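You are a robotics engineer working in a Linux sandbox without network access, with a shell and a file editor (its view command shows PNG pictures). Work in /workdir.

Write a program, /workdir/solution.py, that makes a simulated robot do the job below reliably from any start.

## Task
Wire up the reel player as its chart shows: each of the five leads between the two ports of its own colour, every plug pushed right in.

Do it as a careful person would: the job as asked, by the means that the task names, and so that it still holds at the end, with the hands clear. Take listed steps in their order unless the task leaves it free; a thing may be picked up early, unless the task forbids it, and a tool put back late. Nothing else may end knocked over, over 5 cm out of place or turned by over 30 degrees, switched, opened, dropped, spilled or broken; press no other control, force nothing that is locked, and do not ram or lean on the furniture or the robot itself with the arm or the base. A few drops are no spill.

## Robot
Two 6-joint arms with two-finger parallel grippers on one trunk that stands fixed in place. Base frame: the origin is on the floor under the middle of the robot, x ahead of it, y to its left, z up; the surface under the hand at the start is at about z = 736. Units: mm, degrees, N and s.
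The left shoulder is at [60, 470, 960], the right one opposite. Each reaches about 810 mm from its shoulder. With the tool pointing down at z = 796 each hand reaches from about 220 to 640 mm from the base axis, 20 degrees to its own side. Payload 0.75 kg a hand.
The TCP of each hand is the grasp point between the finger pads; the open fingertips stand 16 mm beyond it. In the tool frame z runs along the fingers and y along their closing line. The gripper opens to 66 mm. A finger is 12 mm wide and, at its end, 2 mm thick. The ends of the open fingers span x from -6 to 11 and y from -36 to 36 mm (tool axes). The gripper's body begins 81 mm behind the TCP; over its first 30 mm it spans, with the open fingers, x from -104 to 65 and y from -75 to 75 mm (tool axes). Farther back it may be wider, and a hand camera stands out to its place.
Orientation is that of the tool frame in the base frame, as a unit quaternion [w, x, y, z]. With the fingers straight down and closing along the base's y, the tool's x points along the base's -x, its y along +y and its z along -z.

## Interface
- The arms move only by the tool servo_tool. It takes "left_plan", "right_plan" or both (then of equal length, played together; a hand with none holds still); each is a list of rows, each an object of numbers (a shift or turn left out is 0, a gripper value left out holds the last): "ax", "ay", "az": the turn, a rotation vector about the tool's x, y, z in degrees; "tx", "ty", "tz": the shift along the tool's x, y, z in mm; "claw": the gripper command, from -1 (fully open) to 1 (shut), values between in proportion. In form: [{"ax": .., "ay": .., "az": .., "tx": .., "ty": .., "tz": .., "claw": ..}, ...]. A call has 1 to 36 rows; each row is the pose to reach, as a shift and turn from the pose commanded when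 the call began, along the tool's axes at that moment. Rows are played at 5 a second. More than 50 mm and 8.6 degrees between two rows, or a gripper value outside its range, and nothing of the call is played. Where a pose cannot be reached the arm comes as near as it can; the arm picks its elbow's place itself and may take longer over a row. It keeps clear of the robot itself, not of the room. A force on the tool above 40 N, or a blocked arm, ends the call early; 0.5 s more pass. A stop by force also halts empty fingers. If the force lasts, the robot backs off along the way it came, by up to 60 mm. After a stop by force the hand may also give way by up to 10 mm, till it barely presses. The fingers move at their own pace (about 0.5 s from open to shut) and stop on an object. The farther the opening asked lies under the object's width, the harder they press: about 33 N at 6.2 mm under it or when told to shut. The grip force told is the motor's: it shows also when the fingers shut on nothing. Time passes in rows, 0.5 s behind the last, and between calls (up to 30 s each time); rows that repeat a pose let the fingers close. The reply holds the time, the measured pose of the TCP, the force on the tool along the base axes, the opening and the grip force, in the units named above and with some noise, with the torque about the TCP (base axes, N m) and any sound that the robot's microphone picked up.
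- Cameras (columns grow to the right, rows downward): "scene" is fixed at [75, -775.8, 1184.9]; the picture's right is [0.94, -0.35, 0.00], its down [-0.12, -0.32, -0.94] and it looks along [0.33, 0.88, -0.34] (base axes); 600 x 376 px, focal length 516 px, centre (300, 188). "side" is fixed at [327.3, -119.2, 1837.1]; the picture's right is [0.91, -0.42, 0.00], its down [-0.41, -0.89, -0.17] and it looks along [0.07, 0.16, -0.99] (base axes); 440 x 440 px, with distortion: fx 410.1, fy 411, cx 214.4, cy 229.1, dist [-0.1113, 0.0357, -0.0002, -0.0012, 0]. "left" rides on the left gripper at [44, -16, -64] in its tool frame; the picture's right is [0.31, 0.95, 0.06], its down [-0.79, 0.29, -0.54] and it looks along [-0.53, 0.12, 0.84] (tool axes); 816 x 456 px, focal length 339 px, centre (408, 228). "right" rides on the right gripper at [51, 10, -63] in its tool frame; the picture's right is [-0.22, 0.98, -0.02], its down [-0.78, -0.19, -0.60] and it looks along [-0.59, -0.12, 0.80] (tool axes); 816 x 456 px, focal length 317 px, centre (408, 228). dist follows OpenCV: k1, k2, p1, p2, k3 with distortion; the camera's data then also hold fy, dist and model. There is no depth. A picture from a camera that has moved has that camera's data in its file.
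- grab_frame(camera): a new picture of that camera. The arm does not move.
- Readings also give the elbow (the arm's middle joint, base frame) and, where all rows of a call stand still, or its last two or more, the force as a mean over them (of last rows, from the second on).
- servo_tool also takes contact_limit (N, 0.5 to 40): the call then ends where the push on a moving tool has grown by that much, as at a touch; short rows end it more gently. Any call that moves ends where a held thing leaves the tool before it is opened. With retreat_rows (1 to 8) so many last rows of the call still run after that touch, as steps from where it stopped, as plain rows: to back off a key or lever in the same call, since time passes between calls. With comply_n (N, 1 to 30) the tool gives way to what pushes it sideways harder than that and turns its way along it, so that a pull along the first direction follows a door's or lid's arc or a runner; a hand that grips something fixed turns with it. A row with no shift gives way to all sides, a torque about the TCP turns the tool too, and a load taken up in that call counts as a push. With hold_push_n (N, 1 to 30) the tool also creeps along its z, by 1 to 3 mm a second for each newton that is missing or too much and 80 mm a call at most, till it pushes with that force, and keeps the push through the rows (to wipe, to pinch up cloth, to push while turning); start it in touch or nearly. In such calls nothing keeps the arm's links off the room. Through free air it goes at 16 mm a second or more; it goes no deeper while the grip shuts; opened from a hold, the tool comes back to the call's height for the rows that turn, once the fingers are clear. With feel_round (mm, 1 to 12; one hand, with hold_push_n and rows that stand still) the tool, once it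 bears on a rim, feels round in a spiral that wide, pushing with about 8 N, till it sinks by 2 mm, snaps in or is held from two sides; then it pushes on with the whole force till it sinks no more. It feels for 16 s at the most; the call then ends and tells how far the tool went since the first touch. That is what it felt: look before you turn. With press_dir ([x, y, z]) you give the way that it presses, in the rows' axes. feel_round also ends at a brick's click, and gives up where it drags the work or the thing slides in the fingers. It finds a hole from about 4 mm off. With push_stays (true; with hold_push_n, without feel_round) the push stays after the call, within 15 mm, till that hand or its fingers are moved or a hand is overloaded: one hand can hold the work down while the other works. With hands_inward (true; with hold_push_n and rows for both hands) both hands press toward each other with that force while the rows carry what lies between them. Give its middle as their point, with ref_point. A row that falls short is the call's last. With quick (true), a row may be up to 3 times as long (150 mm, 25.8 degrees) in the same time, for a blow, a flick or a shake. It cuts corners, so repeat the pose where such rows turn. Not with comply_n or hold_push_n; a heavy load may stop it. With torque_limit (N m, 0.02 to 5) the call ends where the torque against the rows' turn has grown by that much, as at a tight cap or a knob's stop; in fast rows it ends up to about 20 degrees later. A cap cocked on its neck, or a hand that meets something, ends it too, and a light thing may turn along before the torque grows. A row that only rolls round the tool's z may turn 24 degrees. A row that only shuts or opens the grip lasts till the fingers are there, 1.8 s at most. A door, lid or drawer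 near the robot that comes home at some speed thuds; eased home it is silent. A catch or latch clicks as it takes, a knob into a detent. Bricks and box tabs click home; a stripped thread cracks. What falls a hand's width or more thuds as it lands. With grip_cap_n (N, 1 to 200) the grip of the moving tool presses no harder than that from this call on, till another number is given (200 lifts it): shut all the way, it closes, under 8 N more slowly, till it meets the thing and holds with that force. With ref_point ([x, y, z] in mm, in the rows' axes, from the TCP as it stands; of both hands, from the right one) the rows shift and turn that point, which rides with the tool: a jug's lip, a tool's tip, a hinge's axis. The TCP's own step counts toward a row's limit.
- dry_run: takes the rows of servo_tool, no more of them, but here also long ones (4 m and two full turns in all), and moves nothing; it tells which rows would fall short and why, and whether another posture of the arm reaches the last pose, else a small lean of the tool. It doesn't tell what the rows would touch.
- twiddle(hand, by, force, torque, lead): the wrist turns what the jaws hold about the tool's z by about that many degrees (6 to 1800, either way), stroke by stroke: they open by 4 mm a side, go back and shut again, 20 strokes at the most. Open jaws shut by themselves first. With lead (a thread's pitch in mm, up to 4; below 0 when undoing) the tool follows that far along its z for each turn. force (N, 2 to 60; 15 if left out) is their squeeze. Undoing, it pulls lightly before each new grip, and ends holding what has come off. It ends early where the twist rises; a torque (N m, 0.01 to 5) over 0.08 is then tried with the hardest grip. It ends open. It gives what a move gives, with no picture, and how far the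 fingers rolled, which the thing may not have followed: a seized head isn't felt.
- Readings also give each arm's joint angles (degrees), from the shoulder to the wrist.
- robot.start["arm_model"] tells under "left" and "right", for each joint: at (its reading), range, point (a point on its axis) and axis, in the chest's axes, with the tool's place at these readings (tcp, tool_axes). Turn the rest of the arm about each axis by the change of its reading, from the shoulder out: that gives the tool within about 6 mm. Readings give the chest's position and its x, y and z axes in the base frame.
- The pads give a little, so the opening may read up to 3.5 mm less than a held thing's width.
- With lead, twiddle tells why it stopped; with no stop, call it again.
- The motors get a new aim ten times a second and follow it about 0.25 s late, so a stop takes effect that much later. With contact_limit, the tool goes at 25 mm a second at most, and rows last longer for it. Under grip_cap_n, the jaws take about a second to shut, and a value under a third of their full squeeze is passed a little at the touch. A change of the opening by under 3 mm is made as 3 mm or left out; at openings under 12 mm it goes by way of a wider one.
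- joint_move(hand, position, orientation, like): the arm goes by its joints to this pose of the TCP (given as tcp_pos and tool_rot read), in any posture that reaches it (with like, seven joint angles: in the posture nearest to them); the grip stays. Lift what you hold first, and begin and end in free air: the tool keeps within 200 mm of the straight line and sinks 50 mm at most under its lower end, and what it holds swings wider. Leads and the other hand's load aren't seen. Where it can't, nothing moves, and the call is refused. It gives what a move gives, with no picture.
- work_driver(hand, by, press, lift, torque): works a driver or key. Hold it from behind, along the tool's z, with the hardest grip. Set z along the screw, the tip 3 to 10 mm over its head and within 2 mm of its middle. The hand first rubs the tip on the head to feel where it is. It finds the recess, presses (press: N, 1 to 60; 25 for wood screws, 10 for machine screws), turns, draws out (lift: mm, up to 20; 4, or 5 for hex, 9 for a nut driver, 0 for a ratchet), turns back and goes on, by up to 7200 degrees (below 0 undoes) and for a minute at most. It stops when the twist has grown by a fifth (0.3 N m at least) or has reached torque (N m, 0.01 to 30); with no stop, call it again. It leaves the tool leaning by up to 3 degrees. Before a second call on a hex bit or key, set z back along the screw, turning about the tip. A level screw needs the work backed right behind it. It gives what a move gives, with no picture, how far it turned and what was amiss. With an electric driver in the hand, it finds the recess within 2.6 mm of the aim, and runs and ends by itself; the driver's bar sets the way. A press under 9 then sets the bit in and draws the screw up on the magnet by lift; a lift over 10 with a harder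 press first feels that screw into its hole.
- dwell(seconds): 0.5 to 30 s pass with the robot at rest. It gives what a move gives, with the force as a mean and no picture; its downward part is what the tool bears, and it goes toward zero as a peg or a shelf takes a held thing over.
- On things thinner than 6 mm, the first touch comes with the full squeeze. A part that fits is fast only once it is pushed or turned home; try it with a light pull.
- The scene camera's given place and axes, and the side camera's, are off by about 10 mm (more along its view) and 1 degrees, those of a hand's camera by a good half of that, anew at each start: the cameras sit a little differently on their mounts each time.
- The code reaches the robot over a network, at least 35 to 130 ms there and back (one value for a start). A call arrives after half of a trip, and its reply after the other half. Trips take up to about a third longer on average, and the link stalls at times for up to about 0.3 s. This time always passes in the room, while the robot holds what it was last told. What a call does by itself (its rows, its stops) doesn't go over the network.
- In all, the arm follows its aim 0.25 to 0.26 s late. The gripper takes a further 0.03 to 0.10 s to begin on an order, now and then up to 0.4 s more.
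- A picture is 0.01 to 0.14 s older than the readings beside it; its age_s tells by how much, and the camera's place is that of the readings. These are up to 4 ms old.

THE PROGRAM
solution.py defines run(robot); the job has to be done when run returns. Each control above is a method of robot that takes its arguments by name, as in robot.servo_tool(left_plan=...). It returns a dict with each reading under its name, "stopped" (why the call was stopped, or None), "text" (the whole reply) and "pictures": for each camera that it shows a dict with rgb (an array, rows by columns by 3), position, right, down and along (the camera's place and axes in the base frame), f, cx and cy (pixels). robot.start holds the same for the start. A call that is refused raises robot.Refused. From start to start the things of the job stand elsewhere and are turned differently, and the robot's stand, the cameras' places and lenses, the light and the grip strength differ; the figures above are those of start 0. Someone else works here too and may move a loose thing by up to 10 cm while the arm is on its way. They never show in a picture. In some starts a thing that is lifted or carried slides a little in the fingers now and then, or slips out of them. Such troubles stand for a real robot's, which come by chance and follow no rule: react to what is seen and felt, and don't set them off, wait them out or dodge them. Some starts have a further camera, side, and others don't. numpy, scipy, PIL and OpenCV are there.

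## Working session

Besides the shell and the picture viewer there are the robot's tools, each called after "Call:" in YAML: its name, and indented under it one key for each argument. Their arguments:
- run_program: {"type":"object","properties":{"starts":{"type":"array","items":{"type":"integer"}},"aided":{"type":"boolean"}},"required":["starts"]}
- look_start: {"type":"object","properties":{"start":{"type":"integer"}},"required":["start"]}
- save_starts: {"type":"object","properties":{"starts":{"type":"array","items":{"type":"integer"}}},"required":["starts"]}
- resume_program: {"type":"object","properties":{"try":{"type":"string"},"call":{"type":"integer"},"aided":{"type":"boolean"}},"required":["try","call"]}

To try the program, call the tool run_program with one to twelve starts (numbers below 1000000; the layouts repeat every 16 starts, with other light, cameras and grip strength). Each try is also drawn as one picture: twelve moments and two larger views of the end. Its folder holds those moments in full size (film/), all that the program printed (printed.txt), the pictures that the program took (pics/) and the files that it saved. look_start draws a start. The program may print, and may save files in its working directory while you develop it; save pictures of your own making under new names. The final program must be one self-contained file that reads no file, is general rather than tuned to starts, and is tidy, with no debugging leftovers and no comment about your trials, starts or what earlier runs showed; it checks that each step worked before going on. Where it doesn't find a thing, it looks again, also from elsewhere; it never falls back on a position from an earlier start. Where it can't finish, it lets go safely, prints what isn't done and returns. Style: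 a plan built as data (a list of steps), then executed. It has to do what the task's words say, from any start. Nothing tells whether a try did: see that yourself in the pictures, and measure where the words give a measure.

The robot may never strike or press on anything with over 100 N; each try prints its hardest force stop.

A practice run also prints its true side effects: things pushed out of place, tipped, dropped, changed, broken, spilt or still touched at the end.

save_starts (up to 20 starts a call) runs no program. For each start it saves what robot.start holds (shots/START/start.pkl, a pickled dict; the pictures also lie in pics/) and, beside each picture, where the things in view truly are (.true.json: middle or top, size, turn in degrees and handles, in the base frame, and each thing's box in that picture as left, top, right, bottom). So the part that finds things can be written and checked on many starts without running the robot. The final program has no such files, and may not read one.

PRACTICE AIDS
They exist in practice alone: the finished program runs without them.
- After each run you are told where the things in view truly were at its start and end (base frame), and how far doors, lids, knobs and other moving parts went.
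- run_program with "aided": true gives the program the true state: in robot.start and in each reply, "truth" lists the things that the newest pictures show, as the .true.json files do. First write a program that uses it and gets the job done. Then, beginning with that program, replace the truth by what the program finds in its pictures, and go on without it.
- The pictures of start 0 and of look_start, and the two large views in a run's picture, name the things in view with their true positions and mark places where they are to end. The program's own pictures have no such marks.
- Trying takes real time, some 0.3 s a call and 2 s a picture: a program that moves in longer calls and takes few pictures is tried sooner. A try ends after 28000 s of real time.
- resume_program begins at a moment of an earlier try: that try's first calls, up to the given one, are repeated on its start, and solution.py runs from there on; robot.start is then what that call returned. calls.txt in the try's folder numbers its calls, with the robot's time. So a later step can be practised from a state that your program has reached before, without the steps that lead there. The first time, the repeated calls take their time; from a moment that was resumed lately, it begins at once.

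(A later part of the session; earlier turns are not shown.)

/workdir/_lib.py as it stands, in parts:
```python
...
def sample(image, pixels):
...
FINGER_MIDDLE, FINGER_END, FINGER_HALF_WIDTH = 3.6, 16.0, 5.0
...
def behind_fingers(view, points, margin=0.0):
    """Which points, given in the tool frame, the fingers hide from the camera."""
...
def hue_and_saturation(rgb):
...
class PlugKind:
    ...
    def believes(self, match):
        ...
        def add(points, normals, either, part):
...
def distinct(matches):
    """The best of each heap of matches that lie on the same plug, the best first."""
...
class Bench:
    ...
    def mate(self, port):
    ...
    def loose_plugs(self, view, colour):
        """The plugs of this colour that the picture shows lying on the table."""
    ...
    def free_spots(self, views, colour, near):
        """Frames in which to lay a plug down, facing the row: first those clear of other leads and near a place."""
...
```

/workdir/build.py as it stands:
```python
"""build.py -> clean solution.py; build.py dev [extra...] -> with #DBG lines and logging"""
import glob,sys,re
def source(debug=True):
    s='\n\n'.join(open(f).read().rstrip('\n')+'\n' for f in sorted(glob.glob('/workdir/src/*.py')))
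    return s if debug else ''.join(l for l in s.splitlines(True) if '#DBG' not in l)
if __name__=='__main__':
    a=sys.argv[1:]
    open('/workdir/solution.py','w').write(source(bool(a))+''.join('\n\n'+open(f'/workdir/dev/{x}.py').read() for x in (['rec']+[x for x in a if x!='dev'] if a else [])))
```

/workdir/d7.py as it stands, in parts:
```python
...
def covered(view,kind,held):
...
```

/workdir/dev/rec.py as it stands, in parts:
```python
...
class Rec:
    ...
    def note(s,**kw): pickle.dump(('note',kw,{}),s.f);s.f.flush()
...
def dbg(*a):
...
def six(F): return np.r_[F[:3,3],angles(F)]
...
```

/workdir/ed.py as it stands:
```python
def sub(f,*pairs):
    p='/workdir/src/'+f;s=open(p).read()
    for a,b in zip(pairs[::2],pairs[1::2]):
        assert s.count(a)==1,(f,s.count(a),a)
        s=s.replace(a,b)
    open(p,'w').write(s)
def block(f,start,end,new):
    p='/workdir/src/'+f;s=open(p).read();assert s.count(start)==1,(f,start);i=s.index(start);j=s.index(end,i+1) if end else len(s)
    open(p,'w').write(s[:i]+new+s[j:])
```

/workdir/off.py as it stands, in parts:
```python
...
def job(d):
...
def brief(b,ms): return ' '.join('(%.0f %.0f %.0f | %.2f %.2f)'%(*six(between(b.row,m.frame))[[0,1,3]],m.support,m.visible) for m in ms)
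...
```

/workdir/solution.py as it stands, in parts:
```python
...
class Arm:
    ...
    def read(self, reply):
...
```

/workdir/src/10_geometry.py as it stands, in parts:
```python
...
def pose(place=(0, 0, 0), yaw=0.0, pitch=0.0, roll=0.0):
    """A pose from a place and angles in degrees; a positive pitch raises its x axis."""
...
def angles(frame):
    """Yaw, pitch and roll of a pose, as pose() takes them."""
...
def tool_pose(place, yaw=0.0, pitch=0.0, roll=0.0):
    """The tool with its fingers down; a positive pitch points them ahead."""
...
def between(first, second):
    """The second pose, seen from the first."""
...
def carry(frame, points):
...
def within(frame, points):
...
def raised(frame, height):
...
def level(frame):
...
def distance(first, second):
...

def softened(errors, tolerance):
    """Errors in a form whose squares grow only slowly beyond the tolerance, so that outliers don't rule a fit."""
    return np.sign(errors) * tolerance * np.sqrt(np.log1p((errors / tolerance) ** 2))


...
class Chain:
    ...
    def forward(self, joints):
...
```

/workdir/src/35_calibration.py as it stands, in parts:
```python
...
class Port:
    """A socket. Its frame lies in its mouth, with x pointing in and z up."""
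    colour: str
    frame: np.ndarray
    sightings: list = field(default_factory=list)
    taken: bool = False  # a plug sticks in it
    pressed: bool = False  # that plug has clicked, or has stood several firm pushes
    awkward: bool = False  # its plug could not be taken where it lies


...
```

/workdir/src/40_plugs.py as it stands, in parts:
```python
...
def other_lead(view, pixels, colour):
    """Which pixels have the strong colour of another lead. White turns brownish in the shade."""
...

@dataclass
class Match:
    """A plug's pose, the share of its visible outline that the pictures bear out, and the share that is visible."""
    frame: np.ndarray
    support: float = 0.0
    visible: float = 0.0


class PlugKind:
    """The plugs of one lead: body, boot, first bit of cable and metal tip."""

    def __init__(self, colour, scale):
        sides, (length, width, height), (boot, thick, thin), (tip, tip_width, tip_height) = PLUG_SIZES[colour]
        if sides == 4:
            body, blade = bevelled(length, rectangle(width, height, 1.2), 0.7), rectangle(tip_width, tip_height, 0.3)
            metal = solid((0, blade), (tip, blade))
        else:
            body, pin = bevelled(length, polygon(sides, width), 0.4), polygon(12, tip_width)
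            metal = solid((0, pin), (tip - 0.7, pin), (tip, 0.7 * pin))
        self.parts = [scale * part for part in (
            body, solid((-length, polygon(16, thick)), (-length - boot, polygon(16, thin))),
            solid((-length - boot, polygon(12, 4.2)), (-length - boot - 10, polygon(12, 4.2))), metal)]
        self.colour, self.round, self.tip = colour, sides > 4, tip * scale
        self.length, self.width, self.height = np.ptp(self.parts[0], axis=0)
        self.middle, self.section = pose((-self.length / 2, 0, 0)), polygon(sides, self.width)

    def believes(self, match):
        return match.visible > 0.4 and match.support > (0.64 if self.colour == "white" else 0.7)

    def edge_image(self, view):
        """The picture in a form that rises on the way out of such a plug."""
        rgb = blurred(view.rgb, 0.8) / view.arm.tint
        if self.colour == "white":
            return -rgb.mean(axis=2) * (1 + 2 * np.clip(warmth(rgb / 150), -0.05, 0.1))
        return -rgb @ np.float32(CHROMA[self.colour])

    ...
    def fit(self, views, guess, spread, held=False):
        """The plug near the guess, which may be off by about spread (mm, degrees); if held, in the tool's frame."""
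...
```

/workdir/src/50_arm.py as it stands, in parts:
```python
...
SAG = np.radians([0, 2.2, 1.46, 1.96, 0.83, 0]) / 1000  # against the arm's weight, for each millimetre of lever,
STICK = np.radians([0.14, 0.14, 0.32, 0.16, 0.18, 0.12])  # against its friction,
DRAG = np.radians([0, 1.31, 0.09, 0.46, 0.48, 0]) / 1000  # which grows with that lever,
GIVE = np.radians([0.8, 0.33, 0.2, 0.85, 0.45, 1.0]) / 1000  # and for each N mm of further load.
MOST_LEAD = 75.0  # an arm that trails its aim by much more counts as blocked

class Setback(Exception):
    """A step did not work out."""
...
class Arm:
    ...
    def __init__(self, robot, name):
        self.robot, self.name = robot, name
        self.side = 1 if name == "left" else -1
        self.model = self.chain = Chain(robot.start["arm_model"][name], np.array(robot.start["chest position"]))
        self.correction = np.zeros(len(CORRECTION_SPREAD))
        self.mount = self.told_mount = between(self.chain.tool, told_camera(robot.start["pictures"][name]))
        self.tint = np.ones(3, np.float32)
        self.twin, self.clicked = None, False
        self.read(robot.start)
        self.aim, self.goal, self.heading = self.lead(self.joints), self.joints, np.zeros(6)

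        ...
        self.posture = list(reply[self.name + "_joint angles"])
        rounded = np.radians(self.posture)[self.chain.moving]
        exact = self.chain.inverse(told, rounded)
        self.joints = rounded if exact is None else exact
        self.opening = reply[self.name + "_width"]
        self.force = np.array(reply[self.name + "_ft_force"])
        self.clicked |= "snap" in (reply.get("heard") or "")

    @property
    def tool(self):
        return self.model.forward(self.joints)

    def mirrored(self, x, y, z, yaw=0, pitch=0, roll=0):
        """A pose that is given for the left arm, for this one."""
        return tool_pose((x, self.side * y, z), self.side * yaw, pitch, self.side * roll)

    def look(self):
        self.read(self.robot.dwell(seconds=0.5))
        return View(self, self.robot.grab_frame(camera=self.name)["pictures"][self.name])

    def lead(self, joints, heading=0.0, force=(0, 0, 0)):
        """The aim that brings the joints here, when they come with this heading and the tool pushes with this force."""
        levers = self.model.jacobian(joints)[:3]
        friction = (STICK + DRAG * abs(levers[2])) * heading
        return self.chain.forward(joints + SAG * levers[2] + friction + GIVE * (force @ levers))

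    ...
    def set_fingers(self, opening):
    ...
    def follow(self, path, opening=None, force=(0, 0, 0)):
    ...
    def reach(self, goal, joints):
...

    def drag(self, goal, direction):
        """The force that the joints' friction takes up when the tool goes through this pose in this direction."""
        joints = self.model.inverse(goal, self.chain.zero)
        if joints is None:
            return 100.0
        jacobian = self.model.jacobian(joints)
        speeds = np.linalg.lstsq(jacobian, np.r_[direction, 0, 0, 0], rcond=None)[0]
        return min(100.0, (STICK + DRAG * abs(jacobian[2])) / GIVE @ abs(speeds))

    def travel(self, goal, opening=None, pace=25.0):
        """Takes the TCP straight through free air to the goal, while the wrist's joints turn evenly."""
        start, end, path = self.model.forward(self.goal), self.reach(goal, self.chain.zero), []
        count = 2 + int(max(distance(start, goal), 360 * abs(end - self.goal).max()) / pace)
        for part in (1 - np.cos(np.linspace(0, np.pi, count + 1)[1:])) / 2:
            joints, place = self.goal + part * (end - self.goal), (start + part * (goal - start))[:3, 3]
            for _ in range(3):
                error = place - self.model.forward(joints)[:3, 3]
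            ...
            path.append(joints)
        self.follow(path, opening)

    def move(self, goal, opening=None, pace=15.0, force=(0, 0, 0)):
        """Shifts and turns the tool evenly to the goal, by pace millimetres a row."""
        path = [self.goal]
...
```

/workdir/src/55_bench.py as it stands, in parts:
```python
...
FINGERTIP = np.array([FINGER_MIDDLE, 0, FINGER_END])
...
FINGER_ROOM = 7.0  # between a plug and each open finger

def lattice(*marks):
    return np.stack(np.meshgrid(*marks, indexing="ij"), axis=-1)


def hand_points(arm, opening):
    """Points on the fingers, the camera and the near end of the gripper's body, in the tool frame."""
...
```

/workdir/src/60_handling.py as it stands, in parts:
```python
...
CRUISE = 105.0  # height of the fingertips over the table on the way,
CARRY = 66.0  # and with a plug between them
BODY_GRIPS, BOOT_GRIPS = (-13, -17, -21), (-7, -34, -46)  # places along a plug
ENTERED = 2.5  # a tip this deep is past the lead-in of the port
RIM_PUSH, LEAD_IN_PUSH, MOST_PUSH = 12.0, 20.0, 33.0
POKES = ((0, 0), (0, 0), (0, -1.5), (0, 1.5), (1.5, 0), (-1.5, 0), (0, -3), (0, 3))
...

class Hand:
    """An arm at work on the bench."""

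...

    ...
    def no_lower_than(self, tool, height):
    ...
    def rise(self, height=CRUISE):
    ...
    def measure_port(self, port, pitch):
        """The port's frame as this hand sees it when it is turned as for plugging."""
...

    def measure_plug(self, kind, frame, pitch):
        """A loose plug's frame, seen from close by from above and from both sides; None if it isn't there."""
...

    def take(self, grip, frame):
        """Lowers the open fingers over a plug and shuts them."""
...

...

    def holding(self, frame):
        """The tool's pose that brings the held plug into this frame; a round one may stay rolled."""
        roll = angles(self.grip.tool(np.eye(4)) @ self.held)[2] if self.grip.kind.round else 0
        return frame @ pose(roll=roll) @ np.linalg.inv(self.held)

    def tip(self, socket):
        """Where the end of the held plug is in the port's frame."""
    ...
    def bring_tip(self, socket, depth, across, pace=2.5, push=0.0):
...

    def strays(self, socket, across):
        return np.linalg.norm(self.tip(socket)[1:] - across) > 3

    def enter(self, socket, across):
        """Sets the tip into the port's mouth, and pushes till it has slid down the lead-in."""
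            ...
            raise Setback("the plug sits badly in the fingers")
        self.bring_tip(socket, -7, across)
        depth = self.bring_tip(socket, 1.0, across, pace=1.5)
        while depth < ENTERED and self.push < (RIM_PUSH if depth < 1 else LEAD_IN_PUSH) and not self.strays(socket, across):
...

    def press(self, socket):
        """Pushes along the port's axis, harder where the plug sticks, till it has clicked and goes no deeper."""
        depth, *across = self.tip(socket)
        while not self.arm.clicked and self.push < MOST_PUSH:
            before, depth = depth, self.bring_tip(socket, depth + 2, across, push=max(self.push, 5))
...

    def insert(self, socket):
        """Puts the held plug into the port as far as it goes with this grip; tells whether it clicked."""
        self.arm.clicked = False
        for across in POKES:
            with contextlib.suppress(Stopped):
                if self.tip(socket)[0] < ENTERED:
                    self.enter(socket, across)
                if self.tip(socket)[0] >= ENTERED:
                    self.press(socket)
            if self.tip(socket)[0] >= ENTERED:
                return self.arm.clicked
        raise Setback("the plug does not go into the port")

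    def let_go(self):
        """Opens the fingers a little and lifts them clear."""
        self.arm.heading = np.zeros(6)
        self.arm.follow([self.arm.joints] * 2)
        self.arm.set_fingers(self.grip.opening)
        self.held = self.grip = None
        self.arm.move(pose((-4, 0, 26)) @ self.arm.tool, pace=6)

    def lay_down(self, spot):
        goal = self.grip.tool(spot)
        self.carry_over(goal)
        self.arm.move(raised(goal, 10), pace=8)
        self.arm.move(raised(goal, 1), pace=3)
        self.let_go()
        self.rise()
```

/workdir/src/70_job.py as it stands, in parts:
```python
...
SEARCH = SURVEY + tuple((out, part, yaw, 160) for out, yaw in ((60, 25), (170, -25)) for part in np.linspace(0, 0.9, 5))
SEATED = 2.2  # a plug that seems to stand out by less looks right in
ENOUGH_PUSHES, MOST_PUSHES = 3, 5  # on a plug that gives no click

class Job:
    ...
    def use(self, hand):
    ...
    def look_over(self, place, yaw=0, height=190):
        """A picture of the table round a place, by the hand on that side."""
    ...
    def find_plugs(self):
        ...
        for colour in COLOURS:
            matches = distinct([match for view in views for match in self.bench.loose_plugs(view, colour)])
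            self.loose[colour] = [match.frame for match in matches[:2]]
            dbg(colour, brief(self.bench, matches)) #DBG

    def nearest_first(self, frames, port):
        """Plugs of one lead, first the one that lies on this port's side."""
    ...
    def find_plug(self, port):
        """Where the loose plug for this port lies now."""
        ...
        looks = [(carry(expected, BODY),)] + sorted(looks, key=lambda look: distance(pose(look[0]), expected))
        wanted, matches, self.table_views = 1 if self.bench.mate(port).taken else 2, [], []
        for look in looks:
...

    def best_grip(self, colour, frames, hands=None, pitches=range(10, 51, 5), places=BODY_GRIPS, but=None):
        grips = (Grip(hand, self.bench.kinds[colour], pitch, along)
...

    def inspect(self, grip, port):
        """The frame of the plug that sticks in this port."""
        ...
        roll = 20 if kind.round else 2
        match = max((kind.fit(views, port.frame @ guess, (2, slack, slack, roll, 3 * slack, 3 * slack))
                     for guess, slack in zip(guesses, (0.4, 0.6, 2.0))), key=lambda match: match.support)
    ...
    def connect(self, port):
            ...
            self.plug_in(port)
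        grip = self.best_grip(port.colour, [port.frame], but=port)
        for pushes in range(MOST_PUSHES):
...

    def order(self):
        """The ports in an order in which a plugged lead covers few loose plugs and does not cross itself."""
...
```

```bash
cd /workdir && export OPENBLAS_NUM_THREADS=1 && cat > e.py <<'E'
from ed import *
sub('50_arm.py',
'''MOST_LEAD = 75.0''','''AIM_NOISE = np.repeat([0.65, 0.003], 3)  # an aim is off by about this much, in millimetres and radians
MOST_LEAD = 75.0''',
'''        self.twin, self.clicked = None, False
''','''        self.twin, self.clicked = None, False
        self.trim = np.zeros(6)  # further lead against the pull of a cable
''',
'''joints + SAG * levers[2] + friction''','''joints + self.trim + SAG * levers[2] + friction''',
'''    def mirrored(self''','''    @property
    def miss(self):
        return distance(self.tool, self.model.forward(self.goal))

    def mirrored(self''')
block('50_arm.py','    def drag(self','    def travel','''    def strain(self, goal, direction):
        """How ill the arm is placed for a push in this direction: by the force that its friction takes up,
        by the force that a small error in its aim makes, and by the lever on its soft first joint."""
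        joints = self.model.inverse(goal, self.chain.zero)
        if joints is None:
            return 45.0
        jacobian = self.model.jacobian(joints)
        inverse = np.linalg.pinv(jacobian)
        drag = (STICK + DRAG * abs(jacobian[2])) / GIVE @ abs(inverse[:, :3] @ direction)
        jitter = np.linalg.norm((inverse.T / GIVE @ inverse)[:2] * AIM_NOISE)
        return min(45.0, drag / 2 + jitter / 4 + abs(jacobian[:3, 0] @ direction) / 40)

''')
sub('40_plugs.py','''    def edge_image(self, view):''','''    def covered(self, view, held):
        """Whether another lead lies over a plug that has this frame in the tool's."""
        top = carry(held, lattice(np.linspace(5 - self.length, -1, 14), np.linspace(-0.3, 0.3, 5) * self.width,
                                  [0.45 * self.height, 0.5 * self.height + 2.5]))
        pixels, seen = view.pixels(within(view.arm.mount, top)), ~behind_fingers(view, top)
        pale = (hue_and_saturation(sample(view.rgb, pixels) / view.arm.tint)[1] < 0.25) & (self.colour != "white")
        return np.mean(seen & other_lead(view, pixels, self.colour)) + np.mean((seen & pale)[:-1, :, 0]) > 0.09

    def edge_image(self, view):''')
sub('55_bench.py','''def lattice(*marks):
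    return np.stack(np.meshgrid(*marks, indexing="ij"), axis=-1)


''','')
sub('10_geometry.py','''def softened(''','''def lattice(*marks):
    return np.stack(np.meshgrid(*marks, indexing="ij"), axis=-1)


def softened(''')
sub('35_calibration.py','''    awkward: bool = False  # its plug could not be taken where it lies
''','''    gap: float = None  # how far it then seemed to stand out
    picks: int = 0  # how often a plug has been picked up for it
    awkward: bool = False  # its plug could not be taken where it lies
''')

block('60_handling.py','@dataclass\nclass Grip','class Hand:','''@dataclass
class Grip:
    """One way to hold a plug: with which hand, at what pitch of the fingers, and where along the plug."""
    hand: "Hand"
    kind: PlugKind
    pitch: float
    along: float
    lean: float  # at its port, the hand may be rolled about a round plug

    @property
    def opening(self):
        return self.kind.width + 2 * FINGER_ROOM

    def tool(self, frame=pose(), lean=0.0, up=0.0):
        """The tool's pose with the fingertips level with the underside of a plug in this frame, or so far up."""
        height = up + FINGER_HALF_WIDTH * abs(np.sin(np.radians(self.pitch))) - self.kind.height / 2
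        place = level(frame @ pose((self.along, 0, 0))) @ pose(roll=lean)
        return place @ tool_pose((0, 0, height), pitch=self.pitch) @ pose(-FINGERTIP)

    def comfort(self, *frames, port=None):
        """The least comfort of the hand, with the plug lying in any of these frames or sticking in this port."""
        tools = [self.tool(frame) for frame in frames] + ([self.tool(port.frame, self.lean)] if port else [])
        return min(self.hand.comfort(tool, self.opening, port) for tool in tools)

    def merit(self, *frames, port=None):
        """Best is a roomy, upright grip near the plug's front, in which the arm pushes well at the port."""
        comfort = self.comfort(*frames, port=port)
        strain = self.hand.arm.strain(self.tool(port.frame, self.lean), port.frame[:3, 0]) if port else 0
        oddness = abs(self.pitch - 33) / 4 + abs(self.along + 13) / 2 + abs(self.lean) / 5
        return min(comfort, 3 * comfort - 8, 15) - strain - oddness


''')
block('60_handling.py','    def take(self','    def holding(self','''    def part_cables(self, grip, frame, side):
        """Slips the shut fingers in from one side to just over a plug, so that they open with no cable between them."""
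        beside = grip.tool(level(frame) @ pose((0, 10 * side, 0)), up=grip.kind.height + 8)
        self.rise(CRUISE - 20)
        self.arm.set_fingers(0)
        self.arm.travel(self.no_lower_than(beside, CRUISE - 20))
        self.arm.move(beside, pace=8)
        self.arm.move(grip.tool(frame, up=grip.kind.height + 2.5), pace=2.5)
        self.arm.set_fingers(grip.opening)

    def take(self, grip, frame, lean=0.0):
        """Lowers the open fingers over a plug and shuts them."""
        arm, kind, goal = self.arm, grip.kind, grip.tool(frame, lean)
        self.grip, self.push = grip, 0.0
        arm.move(goal, pace=2.5)
        match = kind.fit([arm.look()], frame, (1.0, 1.0, 0.5, 10, 2, 2))
        dbg(' astride', carry(arm.tool, FINGERTIP) - carry(goal, FINGERTIP), arm.force.round(), six(between(frame, match.frame)), '%.2f' % match.support) #DBG
        frame = match.frame if match.support > 0.6 else frame
        if carry(arm.tool, FINGERTIP)[2] > carry(goal, FINGERTIP)[2] + 6:
            raise Setback("something keeps the fingers from the plug")
        arm.set_fingers(0)
        lying = grip.tool() @ between(arm.tool, frame)
        self.held = between(grip.tool(), pose(lying[:3, 3] * [1, 0, 1], *angles(lying) * [0, 1, kind.round]))
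        dbg(' shut', arm.opening, '%.1f' % (arm.opening - kind.width), six(grip.tool() @ self.held)) #DBG
        if not self.holds_something():
            raise Setback("the fingers shut on nothing")

    def holds_something(self):
        return self.held is not None and self.arm.opening > 1.5

    def lift(self):
        """Draws the held plug back, from under cables and the plugs in the ports, and lifts it."""
        drawn = level(self.arm.tool @ self.held) @ pose((-18, 0, 0))
        ends = carry(between(self.bench.row, drawn), [(self.grip.kind.tip, 0, 0), (-40, 0, 0)])
        back = np.clip(ends[:, 0].max() + 50, 0, 130)
        self.arm.move(raised(self.arm.tool, 8), pace=4)
        self.arm.move(pose(self.bench.row[:3, :3] @ [-back, 0, 6] - 18 * drawn[:3, 0]) @ self.arm.tool, pace=7)
        self.rise(CARRY)

    def carry_over(self, tool):
        """Takes the held plug to over this pose of the tool, in stages, so as to notice a lead that draws tight."""
        path = self.arm.way_to(self.no_lower_than(tool, CARRY), pace=10)
        for first in range(0, len(path), 4):
            self.arm.follow(path[first:first + 4])
            dbg('    miss %.0f' % self.arm.miss, self.arm.force.round()) if self.arm.miss > 6 else None #DBG
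            if self.arm.miss > TAUT:
                raise Setback("the lead is caught")

    def measure_hold(self):
        """Sees how the plug sits in the fingers now, and tells whether they hold it alone."""
        kind, view = self.grip.kind, self.arm.look()
        if not self.holds_something():
            raise Setback("the plug has slipped out")
        roll = 12 if kind.round else 2
        near = kind.fit([view], self.held, (1.0, 0.3, 0.8, roll, 3, 0.7), held=True)
        far = kind.fit([view], self.held, (5, 0.3, 3, roll, 10, 0.7), held=True)
        match = far if far.support > near.support + 0.08 else near
        if match.support > 0.45:
            self.held = match.frame
        dbg(' held', six(self.grip.tool() @ match.frame), '%.2f %.2f' % (near.support, far.support), 'COVERED' * int(kind.covered(view, self.held))) #DBG
        REC.note(held=(kind.colour, self.held)) #DBG
        return abs(self.arm.opening + 1.2 - kind.width) < 2.5 and not kind.covered(view, self.held)

''')
block('60_handling.py','    def holding(self','    def tip(self','''    def holding(self, frame):
        """The tool's pose that brings the held plug into this frame, or a round one into its line."""
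        roll = self.grip.lean + angles(self.grip.tool() @ self.held)[2] if self.grip.kind.round else 0
        return frame @ pose(roll=roll) @ np.linalg.inv(self.held)

''')
sub('60_handling.py','''        self.bring_tip(socket, -7, across)
''','''        for depth in (-8, -6, -4.5, -3):
            self.bring_tip(socket, depth, across)
            if not self.strays(socket, across, 1.8):
                break
            dbg('    trim', self.tip(socket)) #DBG
            self.arm.trim += 0.7 * (self.arm.goal - self.arm.joints)
''','''    def strays(self, socket, across):
        return np.linalg.norm(self.tip(socket)[1:] - across) > 3''','''    def strays(self, socket, across, limit=3.0):
        return np.linalg.norm(self.tip(socket)[1:] - across) > limit''',
'''ENTERED = 2.5''','''TAUT = 25.0  # a hand that falls short by more is held back by a lead
ENTERED = 2.5''')
block('60_handling.py','    def insert(self',None,'''    def insert(self, socket):
        """Puts the held plug into the port as far as it goes with this grip; tells whether it clicked."""
        self.arm.clicked, stops = False, 0
        for across in POKES:
            try:
                if self.tip(socket)[0] < ENTERED:
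                    self.arm.clicked = False
                    self.enter(socket, across)
                if self.tip(socket)[0] >= ENTERED:
                    self.press(socket)
            except Stopped:
                self.push, stops = max(self.push - 6, 0), stops + 1
                if not self.holds_something():
                    raise
                if stops < 2 and not self.arm.clicked:
                    continue
            if self.tip(socket)[0] >= ENTERED:
                return self.arm.clicked
        raise Setback("the plug does not go into the port")

    def let_go(self):
        """Opens the fingers a little and lifts them clear."""
        arm, grip = self.arm, self.grip
        arm.heading, arm.trim = np.zeros((2, 6))
        arm.follow([arm.joints] * 2)
        arm.set_fingers(grip.opening)
        self.held = self.grip = None
        arm.move(arm.tool @ between(grip.tool(), grip.tool(pose((-4, 0, 0)), up=26)), pace=6)

    def put_down(self):
        """Lays the held plug on the table under it."""
        spot = self.arm.tool @ np.linalg.inv(self.grip.tool())
        spot = raised(level(spot), self.bench.table + self.grip.kind.height / 2 - spot[2, 3])
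        self.arm.move(self.grip.tool(spot, up=10), pace=8)
        self.arm.move(self.grip.tool(spot, up=1), pace=3)
        self.let_go()
        self.rise()
        return spot
''')
block('50_arm.py','    def travel(self','    def move(self','''    def way_to(self, goal, pace):
        """Joint angles that take the TCP straight to the goal, while the wrist's joints turn evenly."""
        start, end, path = self.model.forward(self.goal), self.reach(goal, self.chain.zero), []
        count = 2 + int(max(distance(start, goal), 360 * abs(end - self.goal).max()) / pace)
        for part in (1 - np.cos(np.linspace(0, np.pi, count + 1)[1:])) / 2:
            joints, place = self.goal + part * (end - self.goal), (start + part * (goal - start))[:3, 3]
            for _ in range(3):
                error = place - self.model.forward(joints)[:3, 3]
                joints[:3] += np.linalg.lstsq(self.model.jacobian(joints)[:3, :3], error, rcond=0.02)[0]
            path.append(joints)
        return path

    def travel(self, goal, opening=None):
        self.follow(self.way_to(goal, 25.0), opening)

''')
E
python3 e.py
```

```text
(no output)
```

```bash
cd /workdir && export OPENBLAS_NUM_THREADS=1 && cat > e.py <<'E'
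from ed import *
sub('60_handling.py','''        self.rise(CRUISE - 20)
''','''        self.rise()
''','''            if self.arm.miss > TAUT:
''','''            if self.arm.miss > TAUT:
                self.arm.follow(path[first::-1])
''','''    def press(self, socket):''','''    def press(self, socket, most):''','self.push < MOST_PUSH','self.push < most',
'''    def insert(self, socket):''','''    def insert(self, socket, most):''','self.press(socket)','self.press(socket, most)',
'''RIM_PUSH, LEAD_IN_PUSH, MOST_PUSH = 12.0, 20.0, 33.0''','''RIM_PUSH, LEAD_IN_PUSH, FIRM_PUSH, MOST_PUSH = 12.0, 20.0, 26.0, 33.0''',
'''    def put_down(self):
        """Lays the held plug on the table under it."""
        spot = self.arm.tool @ np.linalg.inv(self.grip.tool())
        spot = raised(level(spot), self.bench.table + self.grip.kind.height / 2 - spot[2, 3])
''','''    def spot_below(self):
        spot = level(self.arm.tool @ np.linalg.inv(self.grip.tool()))
        return raised(spot, self.bench.table + self.grip.kind.height / 2 - spot[2, 3])

    def put_down(self):
        spot = self.spot_below()
''','''        self.rise()
        return spot
''','''        self.rise()
''','''        strain = self.hand.arm.strain(self.tool(port.frame, self.lean), port.frame[:3, 0]) if port else 0
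''','''        strain = self.hand.arm.strain(self.tool(port.frame, self.lean), port.frame[:3, 0]) if port and comfort > -50 else 0
''','''BODY_GRIPS, BOOT_GRIPS''','''LEANS = (0, 18)
BODY_GRIPS, BOOT_GRIPS''')
sub('35_calibration.py','''    gap: float = None  # how far it then seemed to stand out
    picks: int = 0  # how often a plug has been picked up for it
''','''    gap: float = np.inf  # how far it then seemed to stand out
    snags: int = 0  # how often another lead has come up with its plug
''')
sub('70_job.py','''SEATED = 2.2  # a plug that seems to stand out by less looks right in
''','''SEATED, CREEP = 2.4, 1.2  # a plug looks right in if it seems to stand out by less, and has crept out by less
''','''            matches = distinct([match for view in views for match in self.bench.loose_plugs(view, colour)])
            self.loose[colour] = [match.frame for match in matches[:2]]
''','''            matches = distinct([match for view in views for match in self.bench.loose_plugs(view, colour)])
            self.loose[colour] = [match.frame for match in matches if self.bench.kinds[colour].believes(match)][:2]
''')
block('70_job.py','        wanted, matches, self.table_views','    def measure_plug','''        kind, wanted = self.bench.kinds[port.colour], 1 if self.bench.mate(port).taken else 2
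        matches, self.table_views = [], []

        def near(match, frames, reach):
            return any(distance(match.frame, frame) < reach for frame in frames)

        for look in looks:
            with contextlib.suppress(Setback):
                matches = distinct(matches + self.bench.loose_plugs(self.look_over(*look), port.colour))
            dbg(' spot', brief(self.bench, matches)) #DBG
            sure = [match for match in matches
                    if (kind.believes(match) or near(match, [expected], 6)) and not near(match, self.mirages, 8)]
            if len(sure) >= wanted or any(near(match, [expected], 20) for match in sure):
                break
        if not matches:
            raise Setback("no loose plug is to be seen")
        matches = sorted(sure or matches, key=lambda match: (
            near(match, self.mirages, 8), distance(match.frame, expected) / 1000 - match.support))
        self.loose[port.colour] = self.nearest_first([match.frame for match in matches[:wanted]], port)
        return self.loose[port.colour][0]

''')
block('70_job.py','    def best_grip(','    def inspect(','''    def grips(self, colour, hands=None, pitches=range(10, 51, 5), places=BODY_GRIPS, leans=LEANS):
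        kind = self.bench.kinds[colour]
        choices = itertools.product(hands or self.hands, pitches, places, leans if kind.round else [0])
        return [Grip(hand, kind, pitch, along, -hand.arm.side * lean) for hand, pitch, along, lean in choices]

    def best_grip(self, colour, *frames, port=None, **choices):
        return max(self.grips(colour, **choices), key=lambda grip: grip.merit(*frames, port=port))

    def spot_for(self, grip, port, near):
        """A free place on the table that this grip reaches, if possible one from which the plug can go to its port."""
        rated = [(onward.merit(port=port), onward) for onward in self.grips(port.colour, places=BODY_GRIPS[:1])]
        good = [onward for merit, onward in rated if merit > max(merit for merit, _ in rated) - 12]
        spots = []
        for spot in self.bench.free_spots(self.table_views, port.colour, near):
            if len(spots) < 80 and grip.comfort(spot) > 2:
                if any(onward.comfort(spot @ pose(yaw=-15), spot @ pose(yaw=15)) > 8 for onward in good):
                    return spot
                spots.append(spot)
        if not spots:
            raise Setback("there is no place to lay the plug down")
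        return min(spots, key=lambda spot: distance(spot, port.frame))

    def pick_up(self, grip, frame, port):
        """Lifts a loose plug. If another lead comes with it, it is put down, to be taken from the other side."""
        hand, toward = grip.hand, np.sign(within(level(frame), port.frame[:3, 3])[1])
        hand.part_cables(grip, frame, -toward if port.snags % 2 else toward)
        hand.take(grip, frame)
        hand.lift()
        if grip.along in BODY_GRIPS and not hand.measure_hold():
            port.snags += 1
            if port.snags % 3:
                self.put_down(hand, port)
                raise Setback("another lead came up with the plug")

    def put_down(self, hand, port):
        self.loose[port.colour][:1] = [hand.spot_below()]
        hand.put_down()

    def shift_plug(self, frame, port):
        """Lays a plug that is hard to take, or too far from its port, down in a better place."""
        halfway = pose((frame[:3, 3] + carry(port.frame, (-140, 0, -35))) / 2)
        self.look_over(halfway[:3, 3])
        choices = dict(pitches=range(-20, 51, 10), places=BODY_GRIPS[::2] + BOOT_GRIPS, leans=[0])
        grip = self.best_grip(port.colour, frame, **choices)
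        frame = self.measure_plug(grip, frame)
        grip = self.best_grip(port.colour, frame, hands=[grip.hand], **choices)
        if grip.comfort(frame) < -8:
            raise Setback("the plug can't be reached")
        spot = self.spot_for(grip, port, halfway)
        dbg(' RELAY', grip.hand.arm.name, grip.pitch, grip.along, '%.0f' % grip.comfort(frame), six(between(self.bench.row, spot))[:2]) #DBG
        self.pick_up(grip, frame, port)
        grip.hand.carry_over(grip.tool(spot))
        self.put_down(grip.hand, port)

    def plug_in(self, port):
        for _ in range(3):
            frame = self.find_plug(port)
            grip = self.best_grip(port.colour, frame, port=port)
            if grip.comfort(frame, port=port) > 4 and not port.awkward:
                break
            port.awkward = False
            self.shift_plug(frame, port)
        else:
            raise Setback("the plug can't be brought within reach")
        hand = self.use(grip.hand)
        socket = hand.measure_port(port, grip.pitch)
        frame = self.measure_plug(grip, frame)
        grip = self.best_grip(port.colour, frame, port=port, hands=[hand])
        dbg(' grip', hand.arm.name, grip.pitch, grip.along, grip.lean, '%.0f %.0f' % (grip.comfort(frame, port=port), grip.merit(frame, port=port))) #DBG
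        port.awkward = True
        if grip.comfort(frame, port=port) < 0:
            raise Setback("there is no room to take the plug")
        self.pick_up(grip, frame, port)
        port.awkward, port.pressed, port.gap = False, False, np.inf
        hand.carry_over(hand.holding(socket @ pose((-grip.kind.tip - 25, 0, 0))))
        hand.measure_hold()
        self.push_in(hand, port, socket)
        del self.loose[port.colour][0]

    def push_in(self, hand, port, socket):
        port.taken = False
        port.pressed |= hand.insert(socket, FIRM_PUSH if port.pressed else MOST_PUSH)
        port.taken = True
        hand.let_go()

''')
block('70_job.py','        grip = self.best_grip(port.colour, [port.frame], but=port)','    def order(','''        grip = self.best_grip(port.colour, port=port)
        for pushes in range(MOST_PUSHES):
            frame = self.inspect(grip, port)
            gap = -within(port.frame, frame[:3, 3])[0]
            if gap < min(SEATED, port.gap + CREEP) + pushes / 3 and (port.pressed or pushes >= ENOUGH_PUSHES):
                port.pressed, port.gap = True, gap if pushes or port.gap == np.inf else port.gap
                self.checked.add(port)
                return
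            self.checked.clear()
            port.pressed &= gap < SEATED + CREEP
            grip.hand.arm.travel(grip.tool(frame, grip.lean, up=22), grip.opening)
            grip.hand.take(grip, frame, grip.lean)
            self.push_in(grip.hand, port, port.frame)
        raise Setback("the plug does not go right in")

    def recover(self):
        """Empties the hands: a plug is left in its port if it sticks there, else it is laid on the table."""
        for hand in self.hands:
            with contextlib.suppress(Setback):
                if hand.held is not None:
                    depth, *across = hand.tip(self.port.frame)
                    self.port.taken = depth > ENTERED and np.linalg.norm(across) < 5
                    if not self.port.taken:
                        self.set_aside(hand, self.port)
            with contextlib.suppress(Setback):
                if hand.grip:
                    hand.let_go()

    def set_aside(self, hand, port):
        with contextlib.suppress(Setback):
            if hand.holds_something():
                hand.lift()
                hand.carry_over(hand.grip.tool(self.spot_for(hand.grip, port, hand.arm.tool)))
        self.loose[port.colour][:1] = [hand.spot_below()]
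        if hand.holds_something():
            hand.put_down()

''')
sub('70_job.py','''        match = max((kind.fit(views, port.frame @ guess,''','''        match = max((kind.fit(views, port.frame @ guess,''')
E
python3 e.py && cat > d10.py <<'E'
from off import *
import cProfile
for r in ('019_start4','019_start0'):
  J,V=job('runs/'+r)
  for i,p in enumerate(J.bench.ports):
    for q in J.bench.ports: q.taken=q is not p
    t=time.time();g=J.best_grip(p.colour,port=p);t1=time.time()-t
    J.table_views=[];s=J.spot_for(g,p,p.frame@pose((-140,0,-35)))
    print(i,g.hand.arm.name,g.pitch,g.along,g.lean,'%.0f %.0f'%(g.comfort(port=p),g.merit(port=p)),'%.1fs'%t1,'%.1fs'%(time.time()-t-t1),end=' | ')
  print()
E
python3 d10.py
```

```text
0 left 15 -13 0 18 -0 0.8s 0.8s | 1 left 35 -13 0 16 1 0.4s 0.2s | 2 left 35 -13 0 25 -1 0.8s 0.3s | 3 left 35 -13 0 27 -3 0.4s 0.2s | 4 left 35 -13 0 27 -5 0.4s 0.2s | 5 left 35 -13 0 32 -9 0.7s 0.3s | 6 left 35 -13 -18 22 -13 0.7s 0.3s | 7 right 45 -13 0 22 -11 0.4s 0.2s | 8 right 35 -13 0 20 -5 0.8s 0.3s | 9 right 30 -13 0 19 -2 0.8s 0.3s | 
0 left 15 -13 0 13 -2 0.8s 1.3s | 1 left 30 -13 0 15 -0 0.4s 0.4s | 2 left 35 -13 0 23 -2 0.8s 0.3s | 3 left 35 -13 0 26 -3 0.4s 0.2s | 4 left 35 -13 0 27 -6 0.3s 0.2s | 5 left 35 -13 -18 19 -11 0.6s 0.3s | 6 right 40 -13 0 29 -10 0.7s 0.3s | 7 right 35 -13 0 21 -4 0.4s 0.2s | 8 right 30 -13 0 16 -2 0.8s 0.3s | 9 right 25 -13 0 15 -0 0.8s 0.4s | 
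```

```bash
cd /workdir && python3 build.py dev && python3 -c "import ast;ast.parse(open('solution.py').read())"
```

```text
(no output)
```

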